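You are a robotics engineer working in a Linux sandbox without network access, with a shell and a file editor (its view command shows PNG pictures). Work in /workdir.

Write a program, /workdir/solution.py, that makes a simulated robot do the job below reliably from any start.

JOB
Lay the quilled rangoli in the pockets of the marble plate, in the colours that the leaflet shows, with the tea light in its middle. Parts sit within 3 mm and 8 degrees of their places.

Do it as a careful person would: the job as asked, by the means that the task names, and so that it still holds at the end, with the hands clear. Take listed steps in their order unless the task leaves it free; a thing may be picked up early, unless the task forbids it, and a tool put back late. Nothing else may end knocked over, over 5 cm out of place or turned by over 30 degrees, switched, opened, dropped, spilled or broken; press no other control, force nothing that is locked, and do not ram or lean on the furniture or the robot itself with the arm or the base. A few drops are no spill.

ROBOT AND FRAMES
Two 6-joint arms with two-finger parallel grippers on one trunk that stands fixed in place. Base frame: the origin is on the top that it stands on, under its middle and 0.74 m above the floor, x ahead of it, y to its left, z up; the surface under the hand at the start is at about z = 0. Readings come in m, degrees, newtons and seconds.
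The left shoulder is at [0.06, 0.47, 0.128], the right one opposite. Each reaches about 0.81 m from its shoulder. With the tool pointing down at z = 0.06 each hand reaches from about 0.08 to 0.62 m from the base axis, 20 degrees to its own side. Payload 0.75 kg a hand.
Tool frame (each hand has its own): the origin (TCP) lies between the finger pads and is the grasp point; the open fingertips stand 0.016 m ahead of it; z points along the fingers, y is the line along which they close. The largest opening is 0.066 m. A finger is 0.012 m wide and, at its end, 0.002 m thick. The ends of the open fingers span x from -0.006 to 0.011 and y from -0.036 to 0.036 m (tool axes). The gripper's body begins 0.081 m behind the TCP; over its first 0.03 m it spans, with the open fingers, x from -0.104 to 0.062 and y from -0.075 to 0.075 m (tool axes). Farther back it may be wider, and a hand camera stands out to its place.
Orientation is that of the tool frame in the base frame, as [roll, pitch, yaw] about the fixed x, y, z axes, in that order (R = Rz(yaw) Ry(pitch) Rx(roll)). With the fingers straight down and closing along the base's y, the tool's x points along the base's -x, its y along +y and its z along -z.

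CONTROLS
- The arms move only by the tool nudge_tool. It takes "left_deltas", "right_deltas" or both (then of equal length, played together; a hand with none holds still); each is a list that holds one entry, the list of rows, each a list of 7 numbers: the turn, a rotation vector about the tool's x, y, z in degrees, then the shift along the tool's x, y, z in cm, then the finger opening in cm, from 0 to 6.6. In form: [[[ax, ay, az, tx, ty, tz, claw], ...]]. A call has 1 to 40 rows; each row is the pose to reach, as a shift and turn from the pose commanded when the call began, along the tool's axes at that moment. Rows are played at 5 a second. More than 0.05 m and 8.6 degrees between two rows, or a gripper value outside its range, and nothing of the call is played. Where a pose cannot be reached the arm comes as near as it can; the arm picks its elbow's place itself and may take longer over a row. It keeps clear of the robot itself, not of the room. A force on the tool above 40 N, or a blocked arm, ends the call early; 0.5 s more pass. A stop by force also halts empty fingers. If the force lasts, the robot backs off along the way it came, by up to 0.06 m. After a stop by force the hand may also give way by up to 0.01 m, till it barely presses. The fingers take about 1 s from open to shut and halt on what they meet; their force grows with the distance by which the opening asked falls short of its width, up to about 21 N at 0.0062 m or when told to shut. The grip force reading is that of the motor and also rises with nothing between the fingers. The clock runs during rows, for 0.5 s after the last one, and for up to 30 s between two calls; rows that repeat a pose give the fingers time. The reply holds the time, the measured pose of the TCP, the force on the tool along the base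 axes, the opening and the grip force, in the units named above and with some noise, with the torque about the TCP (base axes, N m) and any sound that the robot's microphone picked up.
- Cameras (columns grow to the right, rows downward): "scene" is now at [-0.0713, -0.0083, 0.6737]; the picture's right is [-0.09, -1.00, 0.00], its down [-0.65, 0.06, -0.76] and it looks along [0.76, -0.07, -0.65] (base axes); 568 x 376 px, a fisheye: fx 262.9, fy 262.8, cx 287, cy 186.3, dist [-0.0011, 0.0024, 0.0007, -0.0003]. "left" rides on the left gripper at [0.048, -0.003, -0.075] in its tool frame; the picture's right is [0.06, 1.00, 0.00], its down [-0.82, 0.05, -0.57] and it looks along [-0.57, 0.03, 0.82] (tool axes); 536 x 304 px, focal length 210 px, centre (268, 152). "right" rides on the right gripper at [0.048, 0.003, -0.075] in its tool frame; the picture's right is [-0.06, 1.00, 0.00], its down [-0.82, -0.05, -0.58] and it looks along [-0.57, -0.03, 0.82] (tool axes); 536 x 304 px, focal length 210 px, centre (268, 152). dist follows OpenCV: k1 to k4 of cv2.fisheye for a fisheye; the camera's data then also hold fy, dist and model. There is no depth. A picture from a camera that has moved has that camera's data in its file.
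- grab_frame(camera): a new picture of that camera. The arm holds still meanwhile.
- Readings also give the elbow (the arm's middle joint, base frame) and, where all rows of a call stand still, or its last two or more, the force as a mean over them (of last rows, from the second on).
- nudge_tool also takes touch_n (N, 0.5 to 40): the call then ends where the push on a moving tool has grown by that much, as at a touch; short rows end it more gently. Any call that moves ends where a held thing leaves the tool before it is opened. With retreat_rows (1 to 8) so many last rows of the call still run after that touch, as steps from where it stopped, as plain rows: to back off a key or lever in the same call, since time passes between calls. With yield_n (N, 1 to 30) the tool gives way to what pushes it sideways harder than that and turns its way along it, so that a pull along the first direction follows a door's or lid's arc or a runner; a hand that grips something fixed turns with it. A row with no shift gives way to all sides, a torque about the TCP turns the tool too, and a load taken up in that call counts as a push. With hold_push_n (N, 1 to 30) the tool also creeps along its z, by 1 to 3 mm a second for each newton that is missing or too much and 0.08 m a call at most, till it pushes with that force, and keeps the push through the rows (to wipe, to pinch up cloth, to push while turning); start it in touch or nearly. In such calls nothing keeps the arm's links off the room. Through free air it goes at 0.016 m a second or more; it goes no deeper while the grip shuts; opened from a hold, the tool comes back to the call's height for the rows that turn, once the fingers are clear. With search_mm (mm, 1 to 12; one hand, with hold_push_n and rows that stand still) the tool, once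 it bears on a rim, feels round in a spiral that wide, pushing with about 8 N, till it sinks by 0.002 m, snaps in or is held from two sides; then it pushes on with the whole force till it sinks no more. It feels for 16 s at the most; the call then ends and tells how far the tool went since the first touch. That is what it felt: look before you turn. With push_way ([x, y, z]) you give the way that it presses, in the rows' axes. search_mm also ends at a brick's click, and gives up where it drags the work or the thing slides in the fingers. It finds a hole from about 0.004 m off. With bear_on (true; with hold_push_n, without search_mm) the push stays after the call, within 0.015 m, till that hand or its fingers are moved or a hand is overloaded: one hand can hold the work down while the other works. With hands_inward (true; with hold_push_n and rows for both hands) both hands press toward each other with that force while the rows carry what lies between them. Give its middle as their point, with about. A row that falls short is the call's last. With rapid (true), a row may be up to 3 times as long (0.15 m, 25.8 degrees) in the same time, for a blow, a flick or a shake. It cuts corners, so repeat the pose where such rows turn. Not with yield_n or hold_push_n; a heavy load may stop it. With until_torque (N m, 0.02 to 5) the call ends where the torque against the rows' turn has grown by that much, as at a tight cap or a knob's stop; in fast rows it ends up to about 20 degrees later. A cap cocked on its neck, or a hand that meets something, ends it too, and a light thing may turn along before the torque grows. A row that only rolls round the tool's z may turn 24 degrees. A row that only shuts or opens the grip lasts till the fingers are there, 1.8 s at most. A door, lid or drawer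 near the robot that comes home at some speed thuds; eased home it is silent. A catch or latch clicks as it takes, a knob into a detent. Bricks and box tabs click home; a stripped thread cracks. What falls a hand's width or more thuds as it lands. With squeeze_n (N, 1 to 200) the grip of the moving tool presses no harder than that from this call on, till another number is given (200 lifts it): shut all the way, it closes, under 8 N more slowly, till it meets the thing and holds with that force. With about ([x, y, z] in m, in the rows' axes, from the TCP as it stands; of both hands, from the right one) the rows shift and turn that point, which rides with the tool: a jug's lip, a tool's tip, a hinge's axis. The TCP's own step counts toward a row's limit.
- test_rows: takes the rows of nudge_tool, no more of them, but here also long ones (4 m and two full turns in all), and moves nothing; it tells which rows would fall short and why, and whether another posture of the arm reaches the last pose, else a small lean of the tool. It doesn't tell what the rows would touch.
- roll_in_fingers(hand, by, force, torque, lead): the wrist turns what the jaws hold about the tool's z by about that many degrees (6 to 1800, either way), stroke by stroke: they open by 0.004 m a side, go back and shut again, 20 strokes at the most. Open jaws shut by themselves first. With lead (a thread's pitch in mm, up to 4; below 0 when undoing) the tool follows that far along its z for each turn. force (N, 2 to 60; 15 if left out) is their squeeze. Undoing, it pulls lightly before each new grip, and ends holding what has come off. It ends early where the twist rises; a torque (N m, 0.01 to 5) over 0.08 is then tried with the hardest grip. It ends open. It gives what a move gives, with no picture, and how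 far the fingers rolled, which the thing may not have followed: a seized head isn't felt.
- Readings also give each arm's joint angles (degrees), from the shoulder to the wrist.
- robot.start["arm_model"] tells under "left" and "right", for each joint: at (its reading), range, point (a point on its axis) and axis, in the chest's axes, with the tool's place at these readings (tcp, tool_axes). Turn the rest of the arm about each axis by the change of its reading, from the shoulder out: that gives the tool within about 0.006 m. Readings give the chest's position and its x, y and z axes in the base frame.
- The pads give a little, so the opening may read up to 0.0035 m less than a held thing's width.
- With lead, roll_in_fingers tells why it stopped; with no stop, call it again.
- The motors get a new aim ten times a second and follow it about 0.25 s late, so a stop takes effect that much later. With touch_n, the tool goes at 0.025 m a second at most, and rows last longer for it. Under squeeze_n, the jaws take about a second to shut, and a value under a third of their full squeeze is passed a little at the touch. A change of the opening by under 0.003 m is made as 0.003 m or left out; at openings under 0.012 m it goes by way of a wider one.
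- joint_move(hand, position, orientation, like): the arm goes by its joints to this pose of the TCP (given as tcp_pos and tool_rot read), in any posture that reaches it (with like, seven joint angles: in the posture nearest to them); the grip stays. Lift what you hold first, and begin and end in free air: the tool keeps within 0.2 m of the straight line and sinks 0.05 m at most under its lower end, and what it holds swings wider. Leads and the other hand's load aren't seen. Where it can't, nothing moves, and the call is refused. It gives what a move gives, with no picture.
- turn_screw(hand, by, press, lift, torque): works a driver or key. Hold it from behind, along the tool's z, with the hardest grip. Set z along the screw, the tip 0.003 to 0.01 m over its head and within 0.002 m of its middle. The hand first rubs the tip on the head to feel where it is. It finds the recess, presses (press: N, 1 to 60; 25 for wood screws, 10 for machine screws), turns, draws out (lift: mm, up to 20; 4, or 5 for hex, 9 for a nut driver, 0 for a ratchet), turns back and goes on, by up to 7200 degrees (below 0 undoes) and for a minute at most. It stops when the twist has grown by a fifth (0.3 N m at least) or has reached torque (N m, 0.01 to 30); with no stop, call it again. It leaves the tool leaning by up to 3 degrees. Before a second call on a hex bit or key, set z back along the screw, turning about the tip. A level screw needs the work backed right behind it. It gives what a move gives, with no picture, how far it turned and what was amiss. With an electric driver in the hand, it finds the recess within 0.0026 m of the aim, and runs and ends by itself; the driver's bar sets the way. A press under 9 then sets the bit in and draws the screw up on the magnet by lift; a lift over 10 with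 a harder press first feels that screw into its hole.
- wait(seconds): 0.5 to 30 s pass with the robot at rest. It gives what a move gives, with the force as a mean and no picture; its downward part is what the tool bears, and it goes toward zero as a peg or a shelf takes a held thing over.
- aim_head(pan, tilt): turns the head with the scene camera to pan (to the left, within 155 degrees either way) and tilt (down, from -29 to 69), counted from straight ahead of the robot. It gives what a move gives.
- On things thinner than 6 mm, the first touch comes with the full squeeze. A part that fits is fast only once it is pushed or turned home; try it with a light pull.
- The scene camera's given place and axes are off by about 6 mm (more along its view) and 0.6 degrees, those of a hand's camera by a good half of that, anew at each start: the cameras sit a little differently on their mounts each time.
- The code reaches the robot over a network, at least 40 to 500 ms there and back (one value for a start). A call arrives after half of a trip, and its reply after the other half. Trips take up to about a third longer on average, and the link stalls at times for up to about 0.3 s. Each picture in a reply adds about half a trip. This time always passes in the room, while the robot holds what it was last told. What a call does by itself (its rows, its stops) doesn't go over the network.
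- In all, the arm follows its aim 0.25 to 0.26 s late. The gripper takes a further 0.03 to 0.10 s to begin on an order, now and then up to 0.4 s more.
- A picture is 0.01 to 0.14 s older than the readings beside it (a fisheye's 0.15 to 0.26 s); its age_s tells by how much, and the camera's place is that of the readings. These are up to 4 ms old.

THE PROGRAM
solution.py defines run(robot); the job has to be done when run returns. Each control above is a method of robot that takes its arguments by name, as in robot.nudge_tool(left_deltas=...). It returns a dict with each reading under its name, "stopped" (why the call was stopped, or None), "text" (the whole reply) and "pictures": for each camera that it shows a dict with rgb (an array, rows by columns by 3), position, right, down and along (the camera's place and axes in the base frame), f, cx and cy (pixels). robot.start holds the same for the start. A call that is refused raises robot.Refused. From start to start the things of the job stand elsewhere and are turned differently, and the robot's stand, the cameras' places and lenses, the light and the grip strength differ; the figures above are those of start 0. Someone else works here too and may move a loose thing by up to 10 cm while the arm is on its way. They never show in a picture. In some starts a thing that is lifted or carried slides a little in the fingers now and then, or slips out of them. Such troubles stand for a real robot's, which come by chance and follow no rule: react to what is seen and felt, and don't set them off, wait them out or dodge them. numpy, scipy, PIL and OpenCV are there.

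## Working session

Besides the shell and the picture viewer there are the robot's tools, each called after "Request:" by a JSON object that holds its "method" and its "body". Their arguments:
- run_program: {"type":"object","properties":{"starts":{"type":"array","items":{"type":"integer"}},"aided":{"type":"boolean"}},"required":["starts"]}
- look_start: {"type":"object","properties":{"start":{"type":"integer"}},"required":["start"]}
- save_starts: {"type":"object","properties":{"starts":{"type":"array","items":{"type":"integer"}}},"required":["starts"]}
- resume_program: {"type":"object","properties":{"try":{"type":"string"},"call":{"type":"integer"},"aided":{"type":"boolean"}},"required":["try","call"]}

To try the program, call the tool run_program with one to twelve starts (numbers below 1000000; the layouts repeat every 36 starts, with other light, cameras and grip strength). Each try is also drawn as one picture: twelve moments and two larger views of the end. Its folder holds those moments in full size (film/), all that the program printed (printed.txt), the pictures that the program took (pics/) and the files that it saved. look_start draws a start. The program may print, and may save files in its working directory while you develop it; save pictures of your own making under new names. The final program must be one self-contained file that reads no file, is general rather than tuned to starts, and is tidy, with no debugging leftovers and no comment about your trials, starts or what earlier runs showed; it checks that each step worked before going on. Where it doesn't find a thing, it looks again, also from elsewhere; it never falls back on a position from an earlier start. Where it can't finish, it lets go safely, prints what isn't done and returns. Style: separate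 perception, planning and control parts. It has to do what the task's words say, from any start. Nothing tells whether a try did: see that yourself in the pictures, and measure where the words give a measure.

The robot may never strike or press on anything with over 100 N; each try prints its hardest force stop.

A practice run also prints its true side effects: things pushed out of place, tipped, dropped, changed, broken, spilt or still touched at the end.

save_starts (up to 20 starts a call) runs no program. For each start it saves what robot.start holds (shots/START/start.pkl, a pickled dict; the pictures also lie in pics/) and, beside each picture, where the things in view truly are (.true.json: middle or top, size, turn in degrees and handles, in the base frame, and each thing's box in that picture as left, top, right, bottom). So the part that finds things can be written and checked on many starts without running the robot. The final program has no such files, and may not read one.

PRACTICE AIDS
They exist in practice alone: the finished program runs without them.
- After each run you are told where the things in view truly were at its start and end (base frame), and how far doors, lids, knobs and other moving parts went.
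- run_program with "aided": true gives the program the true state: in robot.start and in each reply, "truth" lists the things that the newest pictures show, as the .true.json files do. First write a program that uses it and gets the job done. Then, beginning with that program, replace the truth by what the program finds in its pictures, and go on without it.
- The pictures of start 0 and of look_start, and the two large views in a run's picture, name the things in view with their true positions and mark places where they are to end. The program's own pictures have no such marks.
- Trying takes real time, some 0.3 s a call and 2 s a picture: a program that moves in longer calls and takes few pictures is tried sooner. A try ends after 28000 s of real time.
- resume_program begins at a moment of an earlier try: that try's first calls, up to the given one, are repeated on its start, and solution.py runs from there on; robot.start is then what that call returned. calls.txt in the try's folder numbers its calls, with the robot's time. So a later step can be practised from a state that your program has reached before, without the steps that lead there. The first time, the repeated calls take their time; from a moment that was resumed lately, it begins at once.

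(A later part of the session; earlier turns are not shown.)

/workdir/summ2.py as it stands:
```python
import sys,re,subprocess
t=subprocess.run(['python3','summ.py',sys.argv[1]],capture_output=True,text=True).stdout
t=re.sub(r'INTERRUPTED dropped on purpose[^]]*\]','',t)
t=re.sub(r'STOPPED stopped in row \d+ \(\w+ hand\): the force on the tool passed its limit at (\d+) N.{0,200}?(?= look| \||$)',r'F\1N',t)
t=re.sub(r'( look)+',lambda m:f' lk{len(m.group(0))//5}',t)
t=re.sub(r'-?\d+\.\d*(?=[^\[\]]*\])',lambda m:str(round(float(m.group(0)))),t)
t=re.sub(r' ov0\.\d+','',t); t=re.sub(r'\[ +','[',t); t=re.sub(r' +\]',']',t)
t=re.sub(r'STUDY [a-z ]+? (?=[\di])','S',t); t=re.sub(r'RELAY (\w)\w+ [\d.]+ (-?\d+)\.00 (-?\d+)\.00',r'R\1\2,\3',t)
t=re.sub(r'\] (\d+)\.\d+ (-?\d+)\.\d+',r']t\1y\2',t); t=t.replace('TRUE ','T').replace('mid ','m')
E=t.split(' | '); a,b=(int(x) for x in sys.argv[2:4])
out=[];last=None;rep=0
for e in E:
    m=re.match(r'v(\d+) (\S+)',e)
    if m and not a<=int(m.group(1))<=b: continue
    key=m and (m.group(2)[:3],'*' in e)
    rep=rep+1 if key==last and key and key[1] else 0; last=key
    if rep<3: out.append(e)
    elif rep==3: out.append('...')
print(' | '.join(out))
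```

```bash
cd /workdir; for s in 8 9; do python3 summ2.py 021_start$s 0 2000 | cut -c1-4500; done
```

```text
## runs/021_start8
 calib 0.57 | v25 hol>0r c2 L-8 g55 DROP way [431 -177 57]  lk1 | v28 hol>0r c2 L-8* S0.36 [432 -177 4]t1y-23 | v31 hol>0r c2 L-8 g55 p0 t0.5 | v35 pin>1l c0 g25 DROP rim [299 181 62]  lk1 | v38 pin>1l c0* S0.28 [300 181 12]t3y-76 Tpetal [296 190 21] 4 m[297 189 19] Rl0,0 g25 | v42 pin>1l c0 g25 p4o4o-1 t0.2 | v46 pin>2l c1 g25 DROP plate [327 158 60]  lk1 | v49 pin>2l c0* S0.23 [327 158 13]t1y34 Tpetal [318 154 22] 0 m[320 153 20] Rl180,0 g25 | v53 pin>2l c0 g25 p-1 t0.3 | v57 gre>8r c12 L-27 g18 DROP rim [335 -69 60]  lk1 | v60 gre>9l c3 L-15* S0.36 [334 -69 11]t41y96 Rr0,0 g18 | v64 gre>9l c1 g18 held(0.2,0.1,-4.1,0,0,1) p-0 t0.5 | v68 gre>8r c12 L-27 g18 DROP rim [322 -78 57]  lk1 | v71 gre>8l c4 L-15* S0.48 [318 -88 7]t87y95 Tleaf [311 -89 11] 90 m[311 -89 8] g14 | v75 gre>8l c1* S0.30 [178 -60 9]t88y98 Tleaf [186 -60 9] 90 m[185 -59 9] g14 | v79 gre>8l c1 L8* S0.19 [130 -61 -3]t0y65 Tleaf [130 -63 8] 0 m[130 -61 5] | v82 gre>7l c2 g18 p3o3o3o3o3o3 p3o3o3o3o3o3 LAIDTILT12 t10.4 REJECTED g18 | v87 gre>7l c3 g18 p3o3o-0 t0.3 | v91 gre>8r c12 L-27 g18 DROP plate [305 11 58]  lk1 | v94 gre>8l c0* S0.37 [277 5 17]t61y97 Tleaf [284 6 22] 111 m[284 5 21] g0 | v98 gre>8l c12* S0.35 [278 6 16]t57y93 Tleaf [284 6 22] 111 m[284 5 20] Rl225,0 g16 | v102 gre>8l c0 | v103 gre>8l c0 g18 INHANDTILT180 p4o3o3o1 LAIDTILT171 t8.6 REJECTED g18 | v107 gre>8l c0 g18 INHANDTILT180 p-0 LAIDTILT180 t0.6 | v111 blu>14l c0 g22 DROP rim [359 177 57]  lk1 | v114 blu>14l c0* S0.45 [367 185 12]t87y-103 Tcoil [368 193 12] 90 m[369 192 12] g14 | v118 blu>14l c0* S0.14 [170 182 1]t1y66 Tcoil [168 182 8] 0 m[170 182 9] | v121 blu>14l c0 g22 p-0 t0.8 | v125 blu>13r c6 L21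 g22 DROP plate [303 -31 64]  lk1 | v128 blu>13l c1 L-8* S0.33 [305 -31 9]t8y154 Tcoil [306 -31 20] 19 m[306 -32 17] Rr210,0 g22 | v132 blu>13l c1 L-8 g22 p-0 t1.0

## runs/021_start9
 calib 0.59 | v25 hol>0r c1 insp(0.17,0.11) | v26 hol>0r c1* Sinf lk1 | v30 hol>0r c0* S0.29 [341 -275 7]t1y123 | v33 hol>0r c0 room9 | v34 hol>0r c0 g55 DROP way [300 -123 58]  lk1 | v37 hol>0r c0* S0.34 [301 -123 12]t22y105 Rr0,0 g55 | v41 hol>0r c0 g55 p1 t0.5 | v45 pin>2l c0 g25 DROP rim [269 129 60]  lk1 | v48 pin>2l c0* S0.41 [263 152 14]t86y164 Tpetal [273 142 10] 90 m[269 142 10] g14 | v52 pin>2l c0* S0.25 [121 121 -3]t1y-145 Tpetal [133 125 8] 180 m[128 126 5] | v55 pin>2l c1 g25 INHANDTILT180 p5o4o3o0 LAIDTILT180 t0.2 | v59 pin>1l c1 g25 DROP plate [279 53 60]  lk1 | v62 pin>1l c1* S0.41 [280 52 14]t1y-95 Tpetal [285 61 22] 0 m[281 61 21] Rl0,0 g25 | v66 pin>1l c1 g25 p1 t0.5 | v70 gre>8l c0 g18 DROP rim [276 128 61]  lk1 | v73 gre>8l c0* S0.28 [276 128 13]t4y5 Tleaf [281 128 22] 0 m[277 128 20] Rl0,0 g18 | v77 gre>8l c0 g18 p2o1 LAIDTILT6 t5.5 REJECTED g18 | v81 gre>8l c0 g18 p1 t0.6 | v85 gre>9r c1 g18 DROP rim [245 -117 58]  lk1 | v88 gre>9r c1* S0.41 [227 -124 10]t89y-40 Tleaf [229 -130 9] 90 m[223 -129 10] g14 | v92 gre>9r c1* S0.43 [174 -118 10]t87y95 Tleaf [187 -119 9] 90 m[181 -118 10] g14 | v96 gre>9r c1* S0.21 [128 -124 -2]t2y34 Tleaf [134 -125 8] 0 m[128 -124 5] | v99 gre>9r c1 g18 held(-1.7,-0.3,-0.1,-0,0,-1) p4o0 t0.0 | v103 gre>7r c3 L-15 g18 DROP plate [229 -28 57]  lk1 | v106 gre>7l c1* S0.39 [229 -30 14]t5y30 Tleaf [235 -30 22] 0 m[230 -30 21] Rl180,0 g18 | v110 gre>7l c0 g18 p-0 t0.4 | v114 blu>14l c0 g22 DROP rim [250 132 59]  lk1 | v117 blu>14l c0* S0.43 [249 156 13]t84y90 Tcoil [254 149 12] 90 m[249 149 13] g14 | v121 blu>14l c0* S0.14 [121 119 -1]t0y-95 Tcoil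 [126 118 8] 180 m[121 119 7] | v124 blu>14l c0 g22 INHANDTILT180 p0 LAIDTILT180 t1.1 | v128 blu>13r c2 L8 g22 DROP plate [254 -100 60]  lk1 | v131 blu>13r c1 L-8* S0.18 [254 -100 14]t0y-87 Tcoil [260 -100 22] 0 m[254 -100 21] Rr150,0 g22 | v135 blu>13r c1 L-8 g22 p0 face0.5391726 t1.9
```

```bash
cd /workdir && ls && wc -l src/*.py && cat build.py && cat src/1_model.py src/2_perception.py
```

```text
build.py
cal1.pkl
chk.pkl
e1.py
e2.py
e3.py
e4.py
e5.py
e60.py
e61.py
e62.py
e63.py
e64.py
e65.py
ed.py
geo.py
kin.py
mont.py
ov.py
pics
pics.py
pv.py
replay.py
runs
shots
solution.py
src
src_c2
src_c3
src_c4
src_c5
start0
summ.py
summ2.py
t1.py
t10.py
t11.py
t12.py
t13.py
t14.py
t15.py
t16.py
t17.py
t18.py
t19.py
t2.py
t20.py
t21.py
t22.py
t23.py
t24.py
t25.py
t26.py
t27.py
t28.py
t29.py
t3.py
t30.py
t31.py
t32.py
t33.py
t34.py
t35.py
t36.py
t37.py
t38.py
t39.py
t4.py
t40.py
t41.py
t42.py
t43.py
t44.py
t45.py
t46.py
t47.py
t5.py
t6.py
t7.py
t8.py
t9.py
up.py
v
views.py
   170 src/1_model.py
   526 src/2_perception.py
   116 src/3_arm.py
   276 src/4_planning.py
   158 src/5_control.py
   726 src/6_job.py
    49 src/dbg.py
    18 src/exp1.py
    31 src/exp2.py
    25 src/exp3.py
    26 src/exp4.py
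    54 src/exp5.py
  2175 total
import sys,re
# build.py [extra] : development build;  build.py final : the clean program
parts=['1_model','2_perception','3_arm','4_planning','5_control','6_job']
src=''.join(open(f'/workdir/src/{n}.py').read() for n in parts)
if sys.argv[1:]==['final']:
    src=''.join(l for l in src.splitlines(True) if not l.rstrip().endswith('#D'))
else:
    src+=''.join(open(f'/workdir/src/{n}.py').read() for n in sys.argv[1:]+['dbg'])
open('/workdir/solution.py','w').write(src); compile(src,'solution.py','exec')
"""Lay the quilled rangoli in the marble plate and set the tea light in its middle.

Sections: geometry, the things, perception, the arm's model, planning, control, the job.
Lengths are in metres and angles in radians; a pose is a 4 x 4 matrix in the base frame.
"""
from collections import namedtuple
from itertools import permutations, product

import cv2
import numpy as np
from numpy.linalg import inv, norm
from scipy.optimize import least_squares

MM = 0.001
DEG = np.pi / 180


# ------------------------------------------------------------------------------ geometry

def frame(position=(0, 0, 0), turn=(0, 0, 0)):
    """The pose with this position and rotation vector."""
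    pose = np.eye(4)
    pose[:3, :3] = cv2.Rodrigues(np.array(turn, float))[0]
    pose[:3, 3] = position
    return pose


def level(x=0.0, y=0.0, z=0.0, yaw=0.0):
    return frame((x, y, z), (0, 0, yaw))


def twist(pose):
    """Position and rotation vector of a pose, as six numbers."""
    return np.r_[pose[:3, 3], cv2.Rodrigues(np.ascontiguousarray(pose[:3, :3]))[0].ravel()]


def apply(pose, points):
    return np.asarray(points) @ pose[:3, :3].T + pose[:3, 3]


def yaw_of(pose):
    return np.arctan2(pose[1, 0], pose[0, 0])


def tilt_of(pose):
    return np.arccos(np.clip(pose[2, 2], -1, 1))


def wrap(angle, period=2 * np.pi):
    return (angle + period / 2) % period - period / 2


def apart(pose, other):
    """Distance between two poses as seen from above."""
    return norm(pose[:2, 3] - other[:2, 3])


def spread(across, up, tilt, yaw):
    """Covariance of a pose along its own axes, from standard deviations."""
    return np.diag(np.square([across, across, up, tilt, tilt, yaw]))


Outline = namedtuple("Outline", "points normals")


def outline(points, normals):
    return Outline(*(np.c_[a, np.zeros(len(a))] for a in (points, normals)))


def circle(radius, count):
    angles = (np.arange(count) + 0.5) * 2 * np.pi / count
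    normals = np.c_[np.cos(angles), np.sin(angles)]
    return outline(radius * normals, normals)


def teardrop(radius, tip, count):
    """A round end about the origin, with straight sides that meet at x = -tip."""
    end, side = np.pi - np.arccos(radius / tip), count // 4
    angles = np.linspace(-end, end, count - 2 * side)
    normals = np.c_[np.cos(angles), np.sin(angles)]
    line = np.linspace(radius * normals[-1], [-tip, 0], side + 2)[1:-1]
    return outline(np.vstack([radius * normals, line, line[::-1] * [1, -1]]),
                   np.vstack([normals, [normals[-1]] * side, [normals[0]] * side]))


def lens(half_length, half_width, count):
    radius = (half_length ** 2 + half_width ** 2) / (2 * half_width)
    end = np.arcsin(half_length / radius)
    angles = np.linspace(-end, end, count // 2 + 2)[1:-1]
    normals = np.c_[-np.sin(angles), np.cos(angles)]
    points = radius * normals - [0, radius - half_width]
    return outline(np.vstack([points, -points]), np.vstack([normals, -normals]))


# ---------------------------------------------------------------------------- the things

# A part's frame lies in its underside, where it is gripped, with x along its length.
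# `period` is the turn after which it looks the same (0: round), `grip` the pads' height on it.
Shape = namedtuple("Shape", "outline height period grip")
PETAL = Shape(teardrop(13.5 * MM, 30.5 * MM, 96), 15 * MM, 2 * np.pi, 10.5 * MM)
LEAF = Shape(lens(23 * MM, 9.4 * MM, 88), 15 * MM, np.pi, 10.5 * MM)
COIL = Shape(circle(11.5 * MM, 64), 15 * MM, 0, 10.5 * MM)
HOLDER = Shape(circle(28 * MM, 120), 17 * MM, 0, 11.5 * MM)
LIGHT = Shape(circle(19 * MM, 90), 18 * MM, 0, 13.5 * MM)
FLAME = np.vstack([circle(4 * MM, 12).points + [0, 0, 22 * MM], [0, 0, 18 * MM], [0, 0, 36 * MM]])

# `hue` is a range in degrees, `saturation` the least that the colour has.
Kind = namedtuple("Kind", "shape hue saturation")
KINDS = {
    "holder": Kind(HOLDER, (347, 372), 0.45),
    "pink petal": Kind(PETAL, (295, 347), 0.25),
    "orange petal": Kind(PETAL, (10, 34), 0.52),
    "green leaf": Kind(LEAF, (75, 132), 0.28),
    "blue coil": Kind(COIL, (200, 240), 0.36),
    "yellow coil": Kind(COIL, (42, 68), 0.5),
    "tea light": Kind(LIGHT, None, None),
}

PLATE_RADIUS = 125 * MM
PLATE_TOP = 14 * MM
POCKET_DEPTH = 5 * MM
RECESS_RADIUS, RECESS_DEPTH = 19.6 * MM, 8 * MM
TRAY_FLOOR, TRAY_RIM = 4 * MM, 12 * MM
LEAFLET_WIDTH, LEAFLET_HEIGHT, LEAFLET_LEAN = 0.42, 0.28, 21 * DEG


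class Pocket:
    """A place of the design. The plate's frame lies in its top, x through a pink petal."""

    def __init__(self, kind, edge, radius=0.0, angle=0.0, depth=POCKET_DEPTH, top=0.0):
        self.kind, self.edge, self.depth = kind, edge, depth
        self.mouth = level(z=top, yaw=angle * DEG) @ level(radius)
        self.seat = self.mouth @ level(z=-depth)


def leaflet_steps():
    """The pockets to fill, step by step in the leaflet's order."""
    petal = teardrop(14.1 * MM, 32.9 * MM, 36), 67 * MM
    leaf = lens(23.85 * MM, 10 * MM, 32), 90 * MM
    coil = circle(12.1 * MM, 24), 101 * MM
    return [
        [Pocket("holder", circle(28.6 * MM, 48))],
        [Pocket("pink petal", *petal, angle) for angle in (0, 120, 240)],
        [Pocket("orange petal", *petal, angle) for angle in (60, 180, 300)],
        [Pocket("green leaf", *leaf, angle) for angle in range(30, 360, 60)],
        [Pocket("blue coil", *coil, angle) for angle in (0, 120, 240)],
        [Pocket("yellow coil", *coil, angle) for angle in (60, 180, 300)],
        [Pocket("tea light", None, depth=RECESS_DEPTH, top=HOLDER.height - POCKET_DEPTH)],
    ]


STEPS = leaflet_steps()
POCKETS = [pocket for step in STEPS for pocket in step]
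PLATE_RIM = circle(PLATE_RADIUS, 180)

# A loose part as seen: its pose, how well its outline matched (1 at best) and, once it has been
# seen from close by, the points around it where a finger cannot go down and the look of its top.
# It is `astray` if it may have fallen, and so may not lie flat.
Part = namedtuple("Part", "kind pose score crowd face astray", defaults=[None, None, False])
ASKEW, ON_ITS_SIDE = 11 * DEG, 58 * DEG


def turned_like(pose, other, shape):
    """Of the poses in which a shape looks the same, the one that is turned most like another."""
    turn = yaw_of(inv(pose) @ other)
    return pose @ level(yaw=turn - (wrap(turn, shape.period) if shape.period else 0))


def on_plate(pose, plate):
    return apart(pose, plate) < PLATE_RADIUS


# ---------------------------------------------------------------------------- perception

def camera_pose(picture):
    """The camera's pose as the picture reports it."""
    u, _, v = np.linalg.svd(np.array([picture[k] for k in ("right", "down", "along")]).T)
    pose = frame(picture["position"])
    pose[:3, :3] = u @ v
    return pose


class View:
    """A picture, the pose that it was taken from, and the parts of it that are hidden."""

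    def __init__(self, picture, pose, white=(1, 1, 1)):
        self.pose = pose
        self.focal = np.array([picture["f"], picture.get("fy", picture["f"])])
        self.centre = np.array([picture["cx"], picture["cy"]]) - 0.5
        self.dist = picture.get("dist")
        self.raw = np.asarray(picture["rgb"], np.float32) / 255
        self.hidden = np.zeros(self.raw.shape[:2], np.uint8)
        self.balance(white)

    def balance(self, white):
        rgb = self.raw / np.array(white, np.float32)
        self.linear = rgb ** 2.2
        self.hsv = cv2.cvtColor(cv2.GaussianBlur(rgb, (0, 0), 0.8), cv2.COLOR_RGB2HSV)

    def project(self, points):
        local = apply(inv(self.pose), points)
        if self.dist is None:
            flat = local[..., :2] / np.maximum(local[..., 2:], 0.005)
        else:
            off_axis = np.maximum(norm(local[..., :2], axis=-1, keepdims=True), 1e-9)
            angle = np.arctan2(off_axis, local[..., 2:])
            bent = angle * np.polyval([*self.dist[::-1], 1], angle ** 2)
            flat = local[..., :2] / off_axis * bent
        return flat * self.focal + self.centre

    def sample(self, image, pixels, outside=0.0):
        return cv2.remap(image.astype(np.float32), pixels.astype(np.float32), None,
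                         cv2.INTER_LINEAR, borderValue=(outside,) * 4)

    def visible(self, pixels):
        return self.sample(self.hidden, pixels.reshape(-1, pixels.shape[-2], 2), 1) == 0

    def hide(self, points, margin):
        """Mark what lies behind a convex body as hidden, with a margin in pixels."""
        hull = cv2.convexHull(self.project(points).round().astype(np.int32))
        cv2.fillConvexPoly(self.hidden, hull, 1)
        cv2.polylines(self.hidden, [hull], True, 1, 2 * margin)

    def hide_part(self, kind, pose):
        self.hide(apply(pose, corners(KINDS[kind].shape)), 3)

    def hide_fingers(self, tool, opening):
        finger = np.array([[11, 0, 16], [-4, 0, 16], [-4, 0, -62], [19.5, 95, -34], [5, 95, -66]])
        for side in (1, -1):
            self.hide(apply(tool, (finger * MM + [0, opening / 2, 0]) * [1, side, 1]), 3)

    def colour(self, kind):
        """Mask of the pixels that have the colour of this kind of part."""
        hue, saturation, value = cv2.split(self.hsv)
        if kind == "tea light":
            around = cv2.dilate(value * (saturation < 0.25), np.ones((31, 31)))
            bright = value > np.maximum(0.72 * around, 0.6 * np.percentile(value, 95))
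            mask = bright & (saturation < 0.22)
        else:
            low, high = KINDS[kind].hue
            mask = ((hue - low) % 360 < high - low) & (saturation > KINDS[kind].saturation)
            mask &= value > 0.1
        return cv2.morphologyEx(mask.astype(np.uint8), cv2.MORPH_CLOSE, np.ones((3, 3)))


class Chart:
    """A square patch of a level plane, on which a view is redrawn as seen from above."""

    def __init__(self, view, middle, z, half, step):
        self.view, self.step = view, step
        ticks = np.arange(-round(half / step), round(half / step) + 1) * step
        x, y = np.meshgrid(middle[0] + ticks, middle[1] + ticks)
        self.points = np.dstack([x, y, np.full(x.shape, z)])
        self.pixels = view.project(self.points)
        self.seen = view.visible(self.pixels)

    def draw(self, image):
        return self.view.sample(image, self.pixels)

    def stencil(self, half, polygons):
        """A template of convex polygons, each given as (points, value)."""
        size = round(half / self.step)
        image = np.zeros((2 * size + 1,) * 2, np.float32)
        for points, value in polygons:
            hull = cv2.convexHull(((points[:, :2] / self.step + size) * 16).astype(np.int32))
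            cv2.fillConvexPoly(image, hull, value, shift=4)
        return image

    def match(self, field, template, yaws):
        """Score and pose at which template(yaw) fits a field of +1 and -1 best."""
        field = (field * self.seen).astype(np.float32)
        found = []
        for yaw in yaws:
            image = template(yaw)
            scores = cv2.matchTemplate(field, image / abs(image).sum(), cv2.TM_CCORR)
            _, score, _, (column, row) = cv2.minMaxLoc(scores)
            middle = len(image) // 2
            found.append((score, level(*self.points[row + middle, column + middle], yaw)))
        return max(found, key=lambda entry: entry[0])


def corners(shape):
    return np.vstack([shape.outline.points, shape.outline.points + [0, 0, shape.height]])


def find_edges(view, image, pixels, normals, reach):
    """Offset and strength of the steepest rise of the image along each normal."""
    steps = np.arange(-reach - 1.5, reach + 1.6, 0.5)
    profile = view.sample(image, pixels[:, None] + steps[:, None] * normals[:, None], np.nan)
    slope = np.nan_to_num(profile[:, 2:] - profile[:, :-2])
    peak, rows = np.argmax(slope[:, 1:-1], 1) + 1, np.arange(len(pixels))
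    before, at, after = (slope[rows, peak + k] for k in (-1, 0, 1))
    fraction = 0.5 * (before - after) / np.minimum(before - 2 * at + after, -1e-9)
    return steps[peak + 1] + 0.5 * np.clip(fraction, -1, 1), at


# `information` is what the edges alone tell about the pose; `share` is the part of the visible
# edge points, `count` in all, that lay where the fit puts them; `swell` is how many pixels
# farther out than the outline they lay on the whole, as blur makes them do.
Fit = namedtuple("Fit", "pose information count share swell")
EDGE_NOISE = 0.5           # pixels, with an allowance for errors that neighbours share


def fit_edges(view, image, edges, start, covariance, reaches, blur):
    """Refine a pose until the object's edges(pose) lie on rises of the image."""
    pose, swell, prior = start, 0.0, np.eye(7) / blur ** 2
    prior[:6, :6] = inv(covariance)
    for reach in reaches:
        points, normals = edges(pose)
        pixels = view.project(apply(pose, points))
        along = view.project(apply(pose, points + 1e-4 * np.cross([0, 0, 1], normals))) - pixels
        across = np.c_[along[:, 1], -along[:, 0]] / np.maximum(norm(along, axis=1), 1e-9)[:, None]
        outward = view.project(apply(pose, points + 1e-4 * normals)) - pixels
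        across *= np.sign((outward * across).sum(1))[:, None]
        pixels += swell * across
        seen = view.visible(pixels + 2 * across)[0] & view.visible(pixels - 2 * across)[0]
        if seen.sum() < 10:
            return Fit(start, np.zeros((6, 6)), 0, 0.0, 0.0)
        points, pixels, across = points[seen], pixels[seen], across[seen]
        offsets, strength = find_edges(view, image, pixels, across, reach)
        targets = pixels + offsets[:, None] * across
        strong = strength > max(0.15 * np.percentile(strength, 70), 1e-3)
        for _ in range(3):
< truncated lines 431-490 >
... return eye + (points - eye) * eye[2] / (eye[2] - points[:, 2:])

    def template(yaw):
        inside = chart.stencil(half, [(shadow(apply(level(yaw=yaw), corners(shape))), 1)])
        ring = cv2.dilate(inside, cv2.getStructuringElement(cv2.MORPH_ELLIPSE, (7, 7))) - inside
        if shape is LIGHT:
            top = shape.outline.points + [0, 0, shape.height]
            inside = chart.stencil(half, [(shadow(top), 1), (shadow(FLAME), 0)])
        return inside / inside.sum() - 0.6 * ring / ring.sum()

    yaws = np.arange(0, max(shape.period, DEG), 9 * DEG)
    drawn = chart.draw(mask)
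    if shape is not LIGHT:
        drawn = cv2.morphologyEx(drawn, cv2.MORPH_CLOSE, np.ones((3, 3)))
    score, pose = chart.match(2 * drawn - 1, template, yaws)
    if shape is LIGHT and not flame_seen(view, pose):
        score = 0.0
    return Part(kind, pose, score)


def flame_seen(view, pose):
    pixel = view.project(apply(pose, [[[0, 0, 22 * MM]]]))
    hue, saturation, _ = view.sample(view.hsv, pixel)[0, 0]
    return 15 < hue < 55 and saturation > 0.25


def find_parts(view, kind, z=2 * MM):
    """Everything on the table that looks like a part of this kind."""
    shape, mask = KINDS[kind].shape, view.colour(kind)
    chart = Chart(view, view.pose[:2, 3], z + shape.height / 2, 1.5 * view.pose[2, 3], 2 * MM)
    blobs = (chart.draw(mask) > 0.5) & chart.seen
    _, _, stats, middles = cv2.connectedComponentsWithStats(blobs.astype(np.uint8))
    footprint = cv2.contourArea(shape.outline.points[:, :2].astype(np.float32)) / chart.step ** 2
    parts = []
    for (_, _, width, height, area), middle in zip(stats[1:], middles[1:]):
        if 0.4 * footprint < area < 6 * footprint:
            near = np.r_[chart.points[round(middle[1]), round(middle[0]), :2], z]
            parts.append(match_part(view, kind, mask, near, max(width, height) * chart.step / 2))
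    return [part for part in parts if part.score > 0.35]


def part_contrast(view, kind, pose):
    """An image that rises across the part's outline, however the part itself is shaded."""
    body = np.zeros(view.hidden.shape, np.uint8)
    pixels = view.project(apply(pose, corners(KINDS[kind].shape)))
    cv2.fillConvexPoly(body, cv2.convexHull(pixels.astype(np.int32)), 1)
    own = view.hsv[(body & view.colour(kind)) > 0]
    if len(own) < 30:
        return np.zeros(body.shape, np.float32)
    hue, saturation, _ = cv2.split(view.hsv)
    own_hue = KINDS[kind].hue[0] + np.median((own[:, 0] - KINDS[kind].hue[0]) % 360)
    likeness = saturation * np.clip(1.2 - abs(wrap(hue - own_hue, 360)) / 30, 0, 1)
    likeness = cv2.morphologyEx(likeness.astype(np.float32), cv2.MORPH_CLOSE, np.ones((3, 3)))
    return -cv2.GaussianBlur(np.minimum(likeness, np.percentile(own[:, 1], 25)), (0, 0), 0.7)


def fit_part(view, kind, start, covariance, reaches=(6, 4, 2.5, 2, 2), sunk=0.0):
    """Exact pose of a part from its silhouette; `sunk` is how deep it stands in a pocket."""
    shape = KINDS[kind].shape
    points, normals = shape.outline
    if shape is not LIGHT:
        image = part_contrast(view, kind, start)
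    elif start[2, 3] > PLATE_TOP + 2 * MM:       # white against the red holder
        image = np.minimum(view.hsv[..., 1], 0.55)
    else:                                        # on a grey tray only its top stands out
        image, sunk = -view.linear.min(2), shape.height

    def silhouette(pose):
        facing = ((apply(inv(pose), view.pose[:3, 3]) - points) * normals).sum(1) > 0
        return points + np.where(facing, sunk, shape.height)[:, None] * [0, 0, 1], normals

    return fit_edges(view, image, silhouette, start, covariance, reaches, 1.2)


def fit_top(view, kind, start, covariance):
    """Pose of the holder or the tea light, tilt included, from the circles of its plain top."""
    shape = KINDS[kind].shape
    points, normals = shape.outline
    top = points + [0, 0, shape.height]
    rgb = view.linear ** (1 / 2.2)
    pixels = view.project(apply(start, top - 4 * MM * normals))
    own = np.median(view.sample(rgb, pixels[None])[0][view.visible(pixels)[0]], axis=0)
    unlike = np.minimum(norm(rgb - own, axis=2) / norm(own), 0.25)
    if shape is HOLDER:
        top = np.vstack([top, RECESS_RADIUS * normals + [0, 0, shape.height]])
        normals = np.vstack([normals, -normals])
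    return fit_edges(view, cv2.GaussianBlur(unlike, (0, 0), 0.6), lambda pose: (top, normals),
                     start, covariance, (6, 4, 3, 2, 2), 0.8)


def grain(view):
    """The fine pattern of a picture, at an even contrast."""
    value = view.raw.max(2)
    fine = cv2.GaussianBlur(value, (0, 0), 0.6) - cv2.GaussianBlur(value, (0, 0), 1.8)
    return fine / np.sqrt(cv2.GaussianBlur(fine ** 2, (0, 0), 3) + 0.004 ** 2)


# The spiral on a quilled part's top: points in the part's frame, and the grain at them.
Face = namedtuple("Face", "points shades")


def face_of(view, kind, pose):
    shape = KINDS[kind].shape
    if shape is HOLDER or shape is LIGHT:
        return None
    edge, normals = shape.outline
    x, y = np.meshgrid(*[np.arange(-32, 32, 0.5) * MM] * 2)
    points = np.c_[x.ravel(), y.ravel(), np.full(x.size, shape.height)]
    points = points[((edge * normals).sum(1) - points @ normals.T).min(1) > 0.8 * MM]
    pixels = view.project(apply(pose, points))
    seen = view.visible(pixels)[0]
    return Face(points[seen], view.sample(grain(view), pixels[None, seen])[0])


def fit_face(view, face, start, covariance):
    """A part's pose, tilt included, from the pattern on its top, and how well that matched."""
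    image = grain(view)
    hidden = cv2.dilate(view.hidden, np.ones((5, 5)))
    seen = view.sample(hidden, view.project(apply(start, face.points))[None], 1)[0] == 0
    if seen.sum() < 200:
        return start, 0.0
    points, wanted = face.points[seen], face.shades[seen]
    middle, prior = frame(points.mean(0)), inv(covariance)

    def pixels(step):
        return view.project(apply(start @ middle @ frame(step[:3], step[3:]) @ inv(middle), points))

    def likeness(shades, wanted):
        return shades @ wanted / (norm(shades, axis=-1) * norm(wanted) + 1e-9)

    def shifted(step):
        shifts = np.mgrid[-10:11, -10:11].reshape(2, -1).T
        scores = likeness(view.sample(image, pixels(step)[::3] + shifts[:, None]), wanted[::3])
        slopes = np.array([(pixels(step + unit) - pixels(step)).mean(0) for unit in np.eye(6)[:2] * MM])
        return scores.max(), step + np.r_[shifts[scores.argmax()] @ inv(slopes) * MM, [0] * 4]

    def refined(step):
        units = np.r_[[0.1 * MM] * 3, [0.3 * DEG] * 3]
        for _ in range(12):
            steps = step + np.vstack([0 * units, np.diag(units), np.diag(-units)])
            shades = view.sample(image, np.array([pixels(near) for near in steps]))
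            slopes = (shades[1:7] - shades[7:]) / (2 * units[:, None])
            normal, pull = 0.02 * slopes @ slopes.T, 0.03 * slopes @ (wanted - shades[0])
            step = step + np.linalg.solve(normal + prior, pull - prior @ step)
        return likeness(shades[0], wanted), step

    tilts = np.array([0, 0.5, -0.5, 1, -1]) * covariance[3, 3] ** 0.5
    guesses = sorted((shifted(np.array([0, 0, 0, a, b, 0])) for a in tilts for b in tilts),
                     key=lambda guess: -guess[0])
    score, step = max((refined(step) for _, step in guesses[:4]), key=lambda fit: fit[0])
    return start @ middle @ frame(step[:3], step[3:]) @ inv(middle), score


ANY_TILT = spread(4 * MM, 3 * MM, 14 * DEG, 5 * DEG)
SAME_TILT = spread(2 * MM, 0.2 * MM, 0.3 * DEG, 4 * DEG)


def locate(view, part, start, covariance):
    """A part's pose from its top, by which its tilt shows; None if it is not near `start`."""
    if part.face is None:
        fit = fit_top(view, part.kind, start, covariance)
        log('  top', fit.count, fit.share, twist(inv(start) @ fit.pose) * U)  #D
        return fit.pose if fit.share > 0.55 else None
    pose, score = fit_face(view, part.face, start, covariance)
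    log('  face', score, twist(inv(start) @ pose) * U)  #D
    return pose if score > 0.38 else None


def top_shift(shape, expected, found):
    """The pose of a part's top relative to where it was expected."""
    top = level(z=shape.height)
    return inv(expected @ top) @ found @ top


def sits_in(pocket, seat, pose):
    """Whether a part is down in its pocket; on the pocket's edge it would tilt nearly twice as much."""
    shape = KINDS[pocket.kind].shape
    miss = top_shift(shape, turned_like(seat, pose, shape), pose)
    log('CHECK', pocket.kind, twist(miss) * U, 'tilt', tilt_of(miss) / DEG)  #D
    return (tilt_of(miss) < 0.56 * pocket.depth / np.ptp(shape.outline.points[:, 0])
            and norm(miss[:2, 3]) < 2.5 * MM and miss[2, 3] < 2.2 * MM)


BEARINGS = circle(1, 32).normals[:, :2]


def blob_extent(view, kind, near):
    """How far the patch of a part's colour next to a point reaches in each of the bearings,
    and whether it may go on out of sight there; None if there is no such patch."""
    labels = cv2.connectedComponents(view.colour(kind) & (view.hidden == 0), connectivity=4)[1]
    pixels = Chart(view, near, near[2], 22 * MM, MM).pixels.astype(np.float32)
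    around = cv2.remap(labels.astype(np.float32), pixels, None, cv2.INTER_NEAREST)
    counts = np.bincount(around.astype(int).ravel(), minlength=2)[1:]
    if counts.max() < 80:
        return None
    patch = np.argwhere(labels == counts.argmax() + 1)[:, ::-1]
    outermost = patch[(patch @ BEARINGS.T).argmax(0)]
    return (outermost * BEARINGS).sum(1), ~view.visible(outermost + 2.5 * BEARINGS)[0]


def fit_body(views, kind, near, ground):
    """The pose of a part, however it lies, from its silhouettes, and their misfit in pixels."""
    shape = KINDS[kind].shape
    seen = [(view, blob_extent(view, kind, near)) for view in views]
    seen = [(view, blob) for view, blob in seen if blob and blob[1].mean() < 0.6]
    if len(seen) < 2:
        return None, np.inf
    lower = level(z=-shape.height / 2)
    body = apply(lower, corners(shape)[::2])

    def pose_at(state, start):
        return frame(near + state[:3] * MM) @ start @ frame(turn=state[3:6] * 4 * DEG)

    def misses(state, start):
        points = np.maximum(apply(pose_at(state, start), body), [-1, -1, ground])
        rows = []
        for (view, (extent, cut)), shift in zip(seen, state[7:].reshape(-1, 2)):
            beyond = ((view.project(points) + shift) @ BEARINGS.T).max(0) + state[6] - extent
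            rows.append(np.where(cut, np.minimum(beyond, 0), beyond))
        return np.concatenate(rows + [0.02 * state[3:6], 2 * state[6:7], 0.7 * state[7:]])

    tilts = np.array([(0, 0), (25, 0), (-25, 0), (0, 25), (0, -25), (90, 0)]) * DEG
    starts = [level(yaw=yaw) @ frame(turn=(*tilt, 0))
              for yaw in np.arange(0, shape.period or np.pi, 45 * DEG) for tilt in tilts]
    fits = [(least_squares(misses, np.zeros(7 + 2 * len(seen)), args=(start,), loss="soft_l1",
                           max_nfev=12), start) for start in starts]
    fit, start = min(fits, key=lambda entry: entry[0].cost)
    pose = pose_at(fit.x, start)
    if pose[2, 2] < 0:
        pose = pose @ frame(turn=(np.pi, 0, 0))
    if not shape.period:
        pose = pose @ level(yaw=np.arctan2(pose[2, 1], pose[2, 0]))        # x up the slope
    return pose @ lower, abs(fit.fun[:len(seen) * len(BEARINGS)]).mean()


def colour_share(view, kind, pose):
    """The share of the visible top of a part at this pose that has the part's colour."""
    shape = KINDS[kind].shape
    scales = (0.82, 0.92) if shape is HOLDER else (0.6, 0.75, 0.9)
    rings = np.vstack([shape.outline.points * scale for scale in scales])
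    pixels = view.project(apply(pose, rings + [0, 0, shape.height]))
    seen = view.visible(pixels)[0]
    return view.sample(view.colour(kind), pixels[None])[0][seen].mean() if seen.mean() > 0.6 else np.nan


def surfaces(view):
    """Masks of the bare table, which is wood or mat, and of what is grey like the trays."""
    hue, saturation, _ = cv2.split(view.hsv)
    table = (abs(saturation - 0.33) < 0.18) & ((abs(hue - 36) < 10) | (abs(hue - 160) < 22))
    return table, ~table & (saturation < 0.25)


def ground_under(view, part):
    """Height of what a loose part stands on, the table or a tray."""
    points, normals = KINDS[part.kind].shape.outline
    around = np.vstack([points + gap * MM * normals for gap in (3, 6)])
    pixels = view.project(apply(part.pose, around))
    table, tray = (view.sample(mask, pixels[None])[0] @ view.visible(pixels)[0]
                   for mask in surfaces(view))
    return 0.0 if table > tray else TRAY_FLOOR


def crowd_around(view, part):
    """The points near a loose part that are not the flat ground it stands on."""
    ground = part.pose[2, 3]
    view.hide_part(part.kind, part.pose)
    chart = Chart(view, part.pose[:2, 3], ground + 10 * MM, 60 * MM, MM)

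    def solid(mask):
        return cv2.morphologyEx((mask & chart.seen).astype(np.uint8), cv2.MORPH_OPEN, np.ones((3, 3)))

    table, grey = (chart.draw(mask) > 0.5 for mask in surfaces(view))
    if ground < TRAY_FLOOR / 2:
        taken = solid(~table)
    else:
        rim = cv2.dilate(solid(table), cv2.getStructuringElement(cv2.MORPH_ELLIPSE, (11, 11)))
        taken = solid(~grey) | rim
    return chart.points[taken > 0]


def is_bare(view, spot, radius):
    """Whether the table is seen to be bare around a spot."""
    chart = Chart(view, spot, 0, radius, 3 * MM)
    return (chart.draw(surfaces(view)[0]) * chart.seen).mean() > 0.96


def find_leaflet(view, plate):
    """Pose of the middle of the leaflet's foot, x pointing away, and its half width."""
    chart = Chart(view, plate[:2, 3] + [0.2, 0], 0, 0.36, 2.5 * MM)
    _, saturation, value = cv2.split(chart.draw(view.hsv))
    off_plate = norm(chart.points[..., :2] - plate[:2, 3], axis=2) > PLATE_RADIUS + 14 * MM
    paper = (saturation < 0.14) & (value > 0.6 * np.percentile(value[~off_plate], 80))
    foot = off_plate & (chart.points[..., 0] > plate[0, 3])
    foot &= np.roll(saturation > 0.2, 3, 1) & ~np.roll(paper, 1, 1)
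    for ahead in range(5):
        foot &= np.roll(paper, -ahead, 1)
    points, best = chart.points[foot], []
    for yaw in np.arange(-25, 25.1, 0.5) * DEG:
        depths = points @ [np.cos(yaw), np.sin(yaw), 0]
        for depth in depths[::4]:
            line = points[abs(depths - depth) < 3 * MM]
            if len(line) > len(best):
                best, pose = line, level(yaw=yaw)
    if len(best) < 40:
        return None
    local = apply(inv(pose), best)
    low, high = np.percentile(local[:, 1], (1, 99))
    middle = level(np.median(local[:, 0]) - chart.step, (low + high) / 2)
    return pose @ middle, max((high - low) / 2, LEAFLET_WIDTH - (high - low) / 2)


def leaflet_corners(foot, half_width):
    top = LEAFLET_HEIGHT * np.tan(LEAFLET_LEAN), LEAFLET_HEIGHT
    return apply(foot, [(x, y, z) for x, z in ((0, 0), top) for y in (-half_width, half_width)])
```

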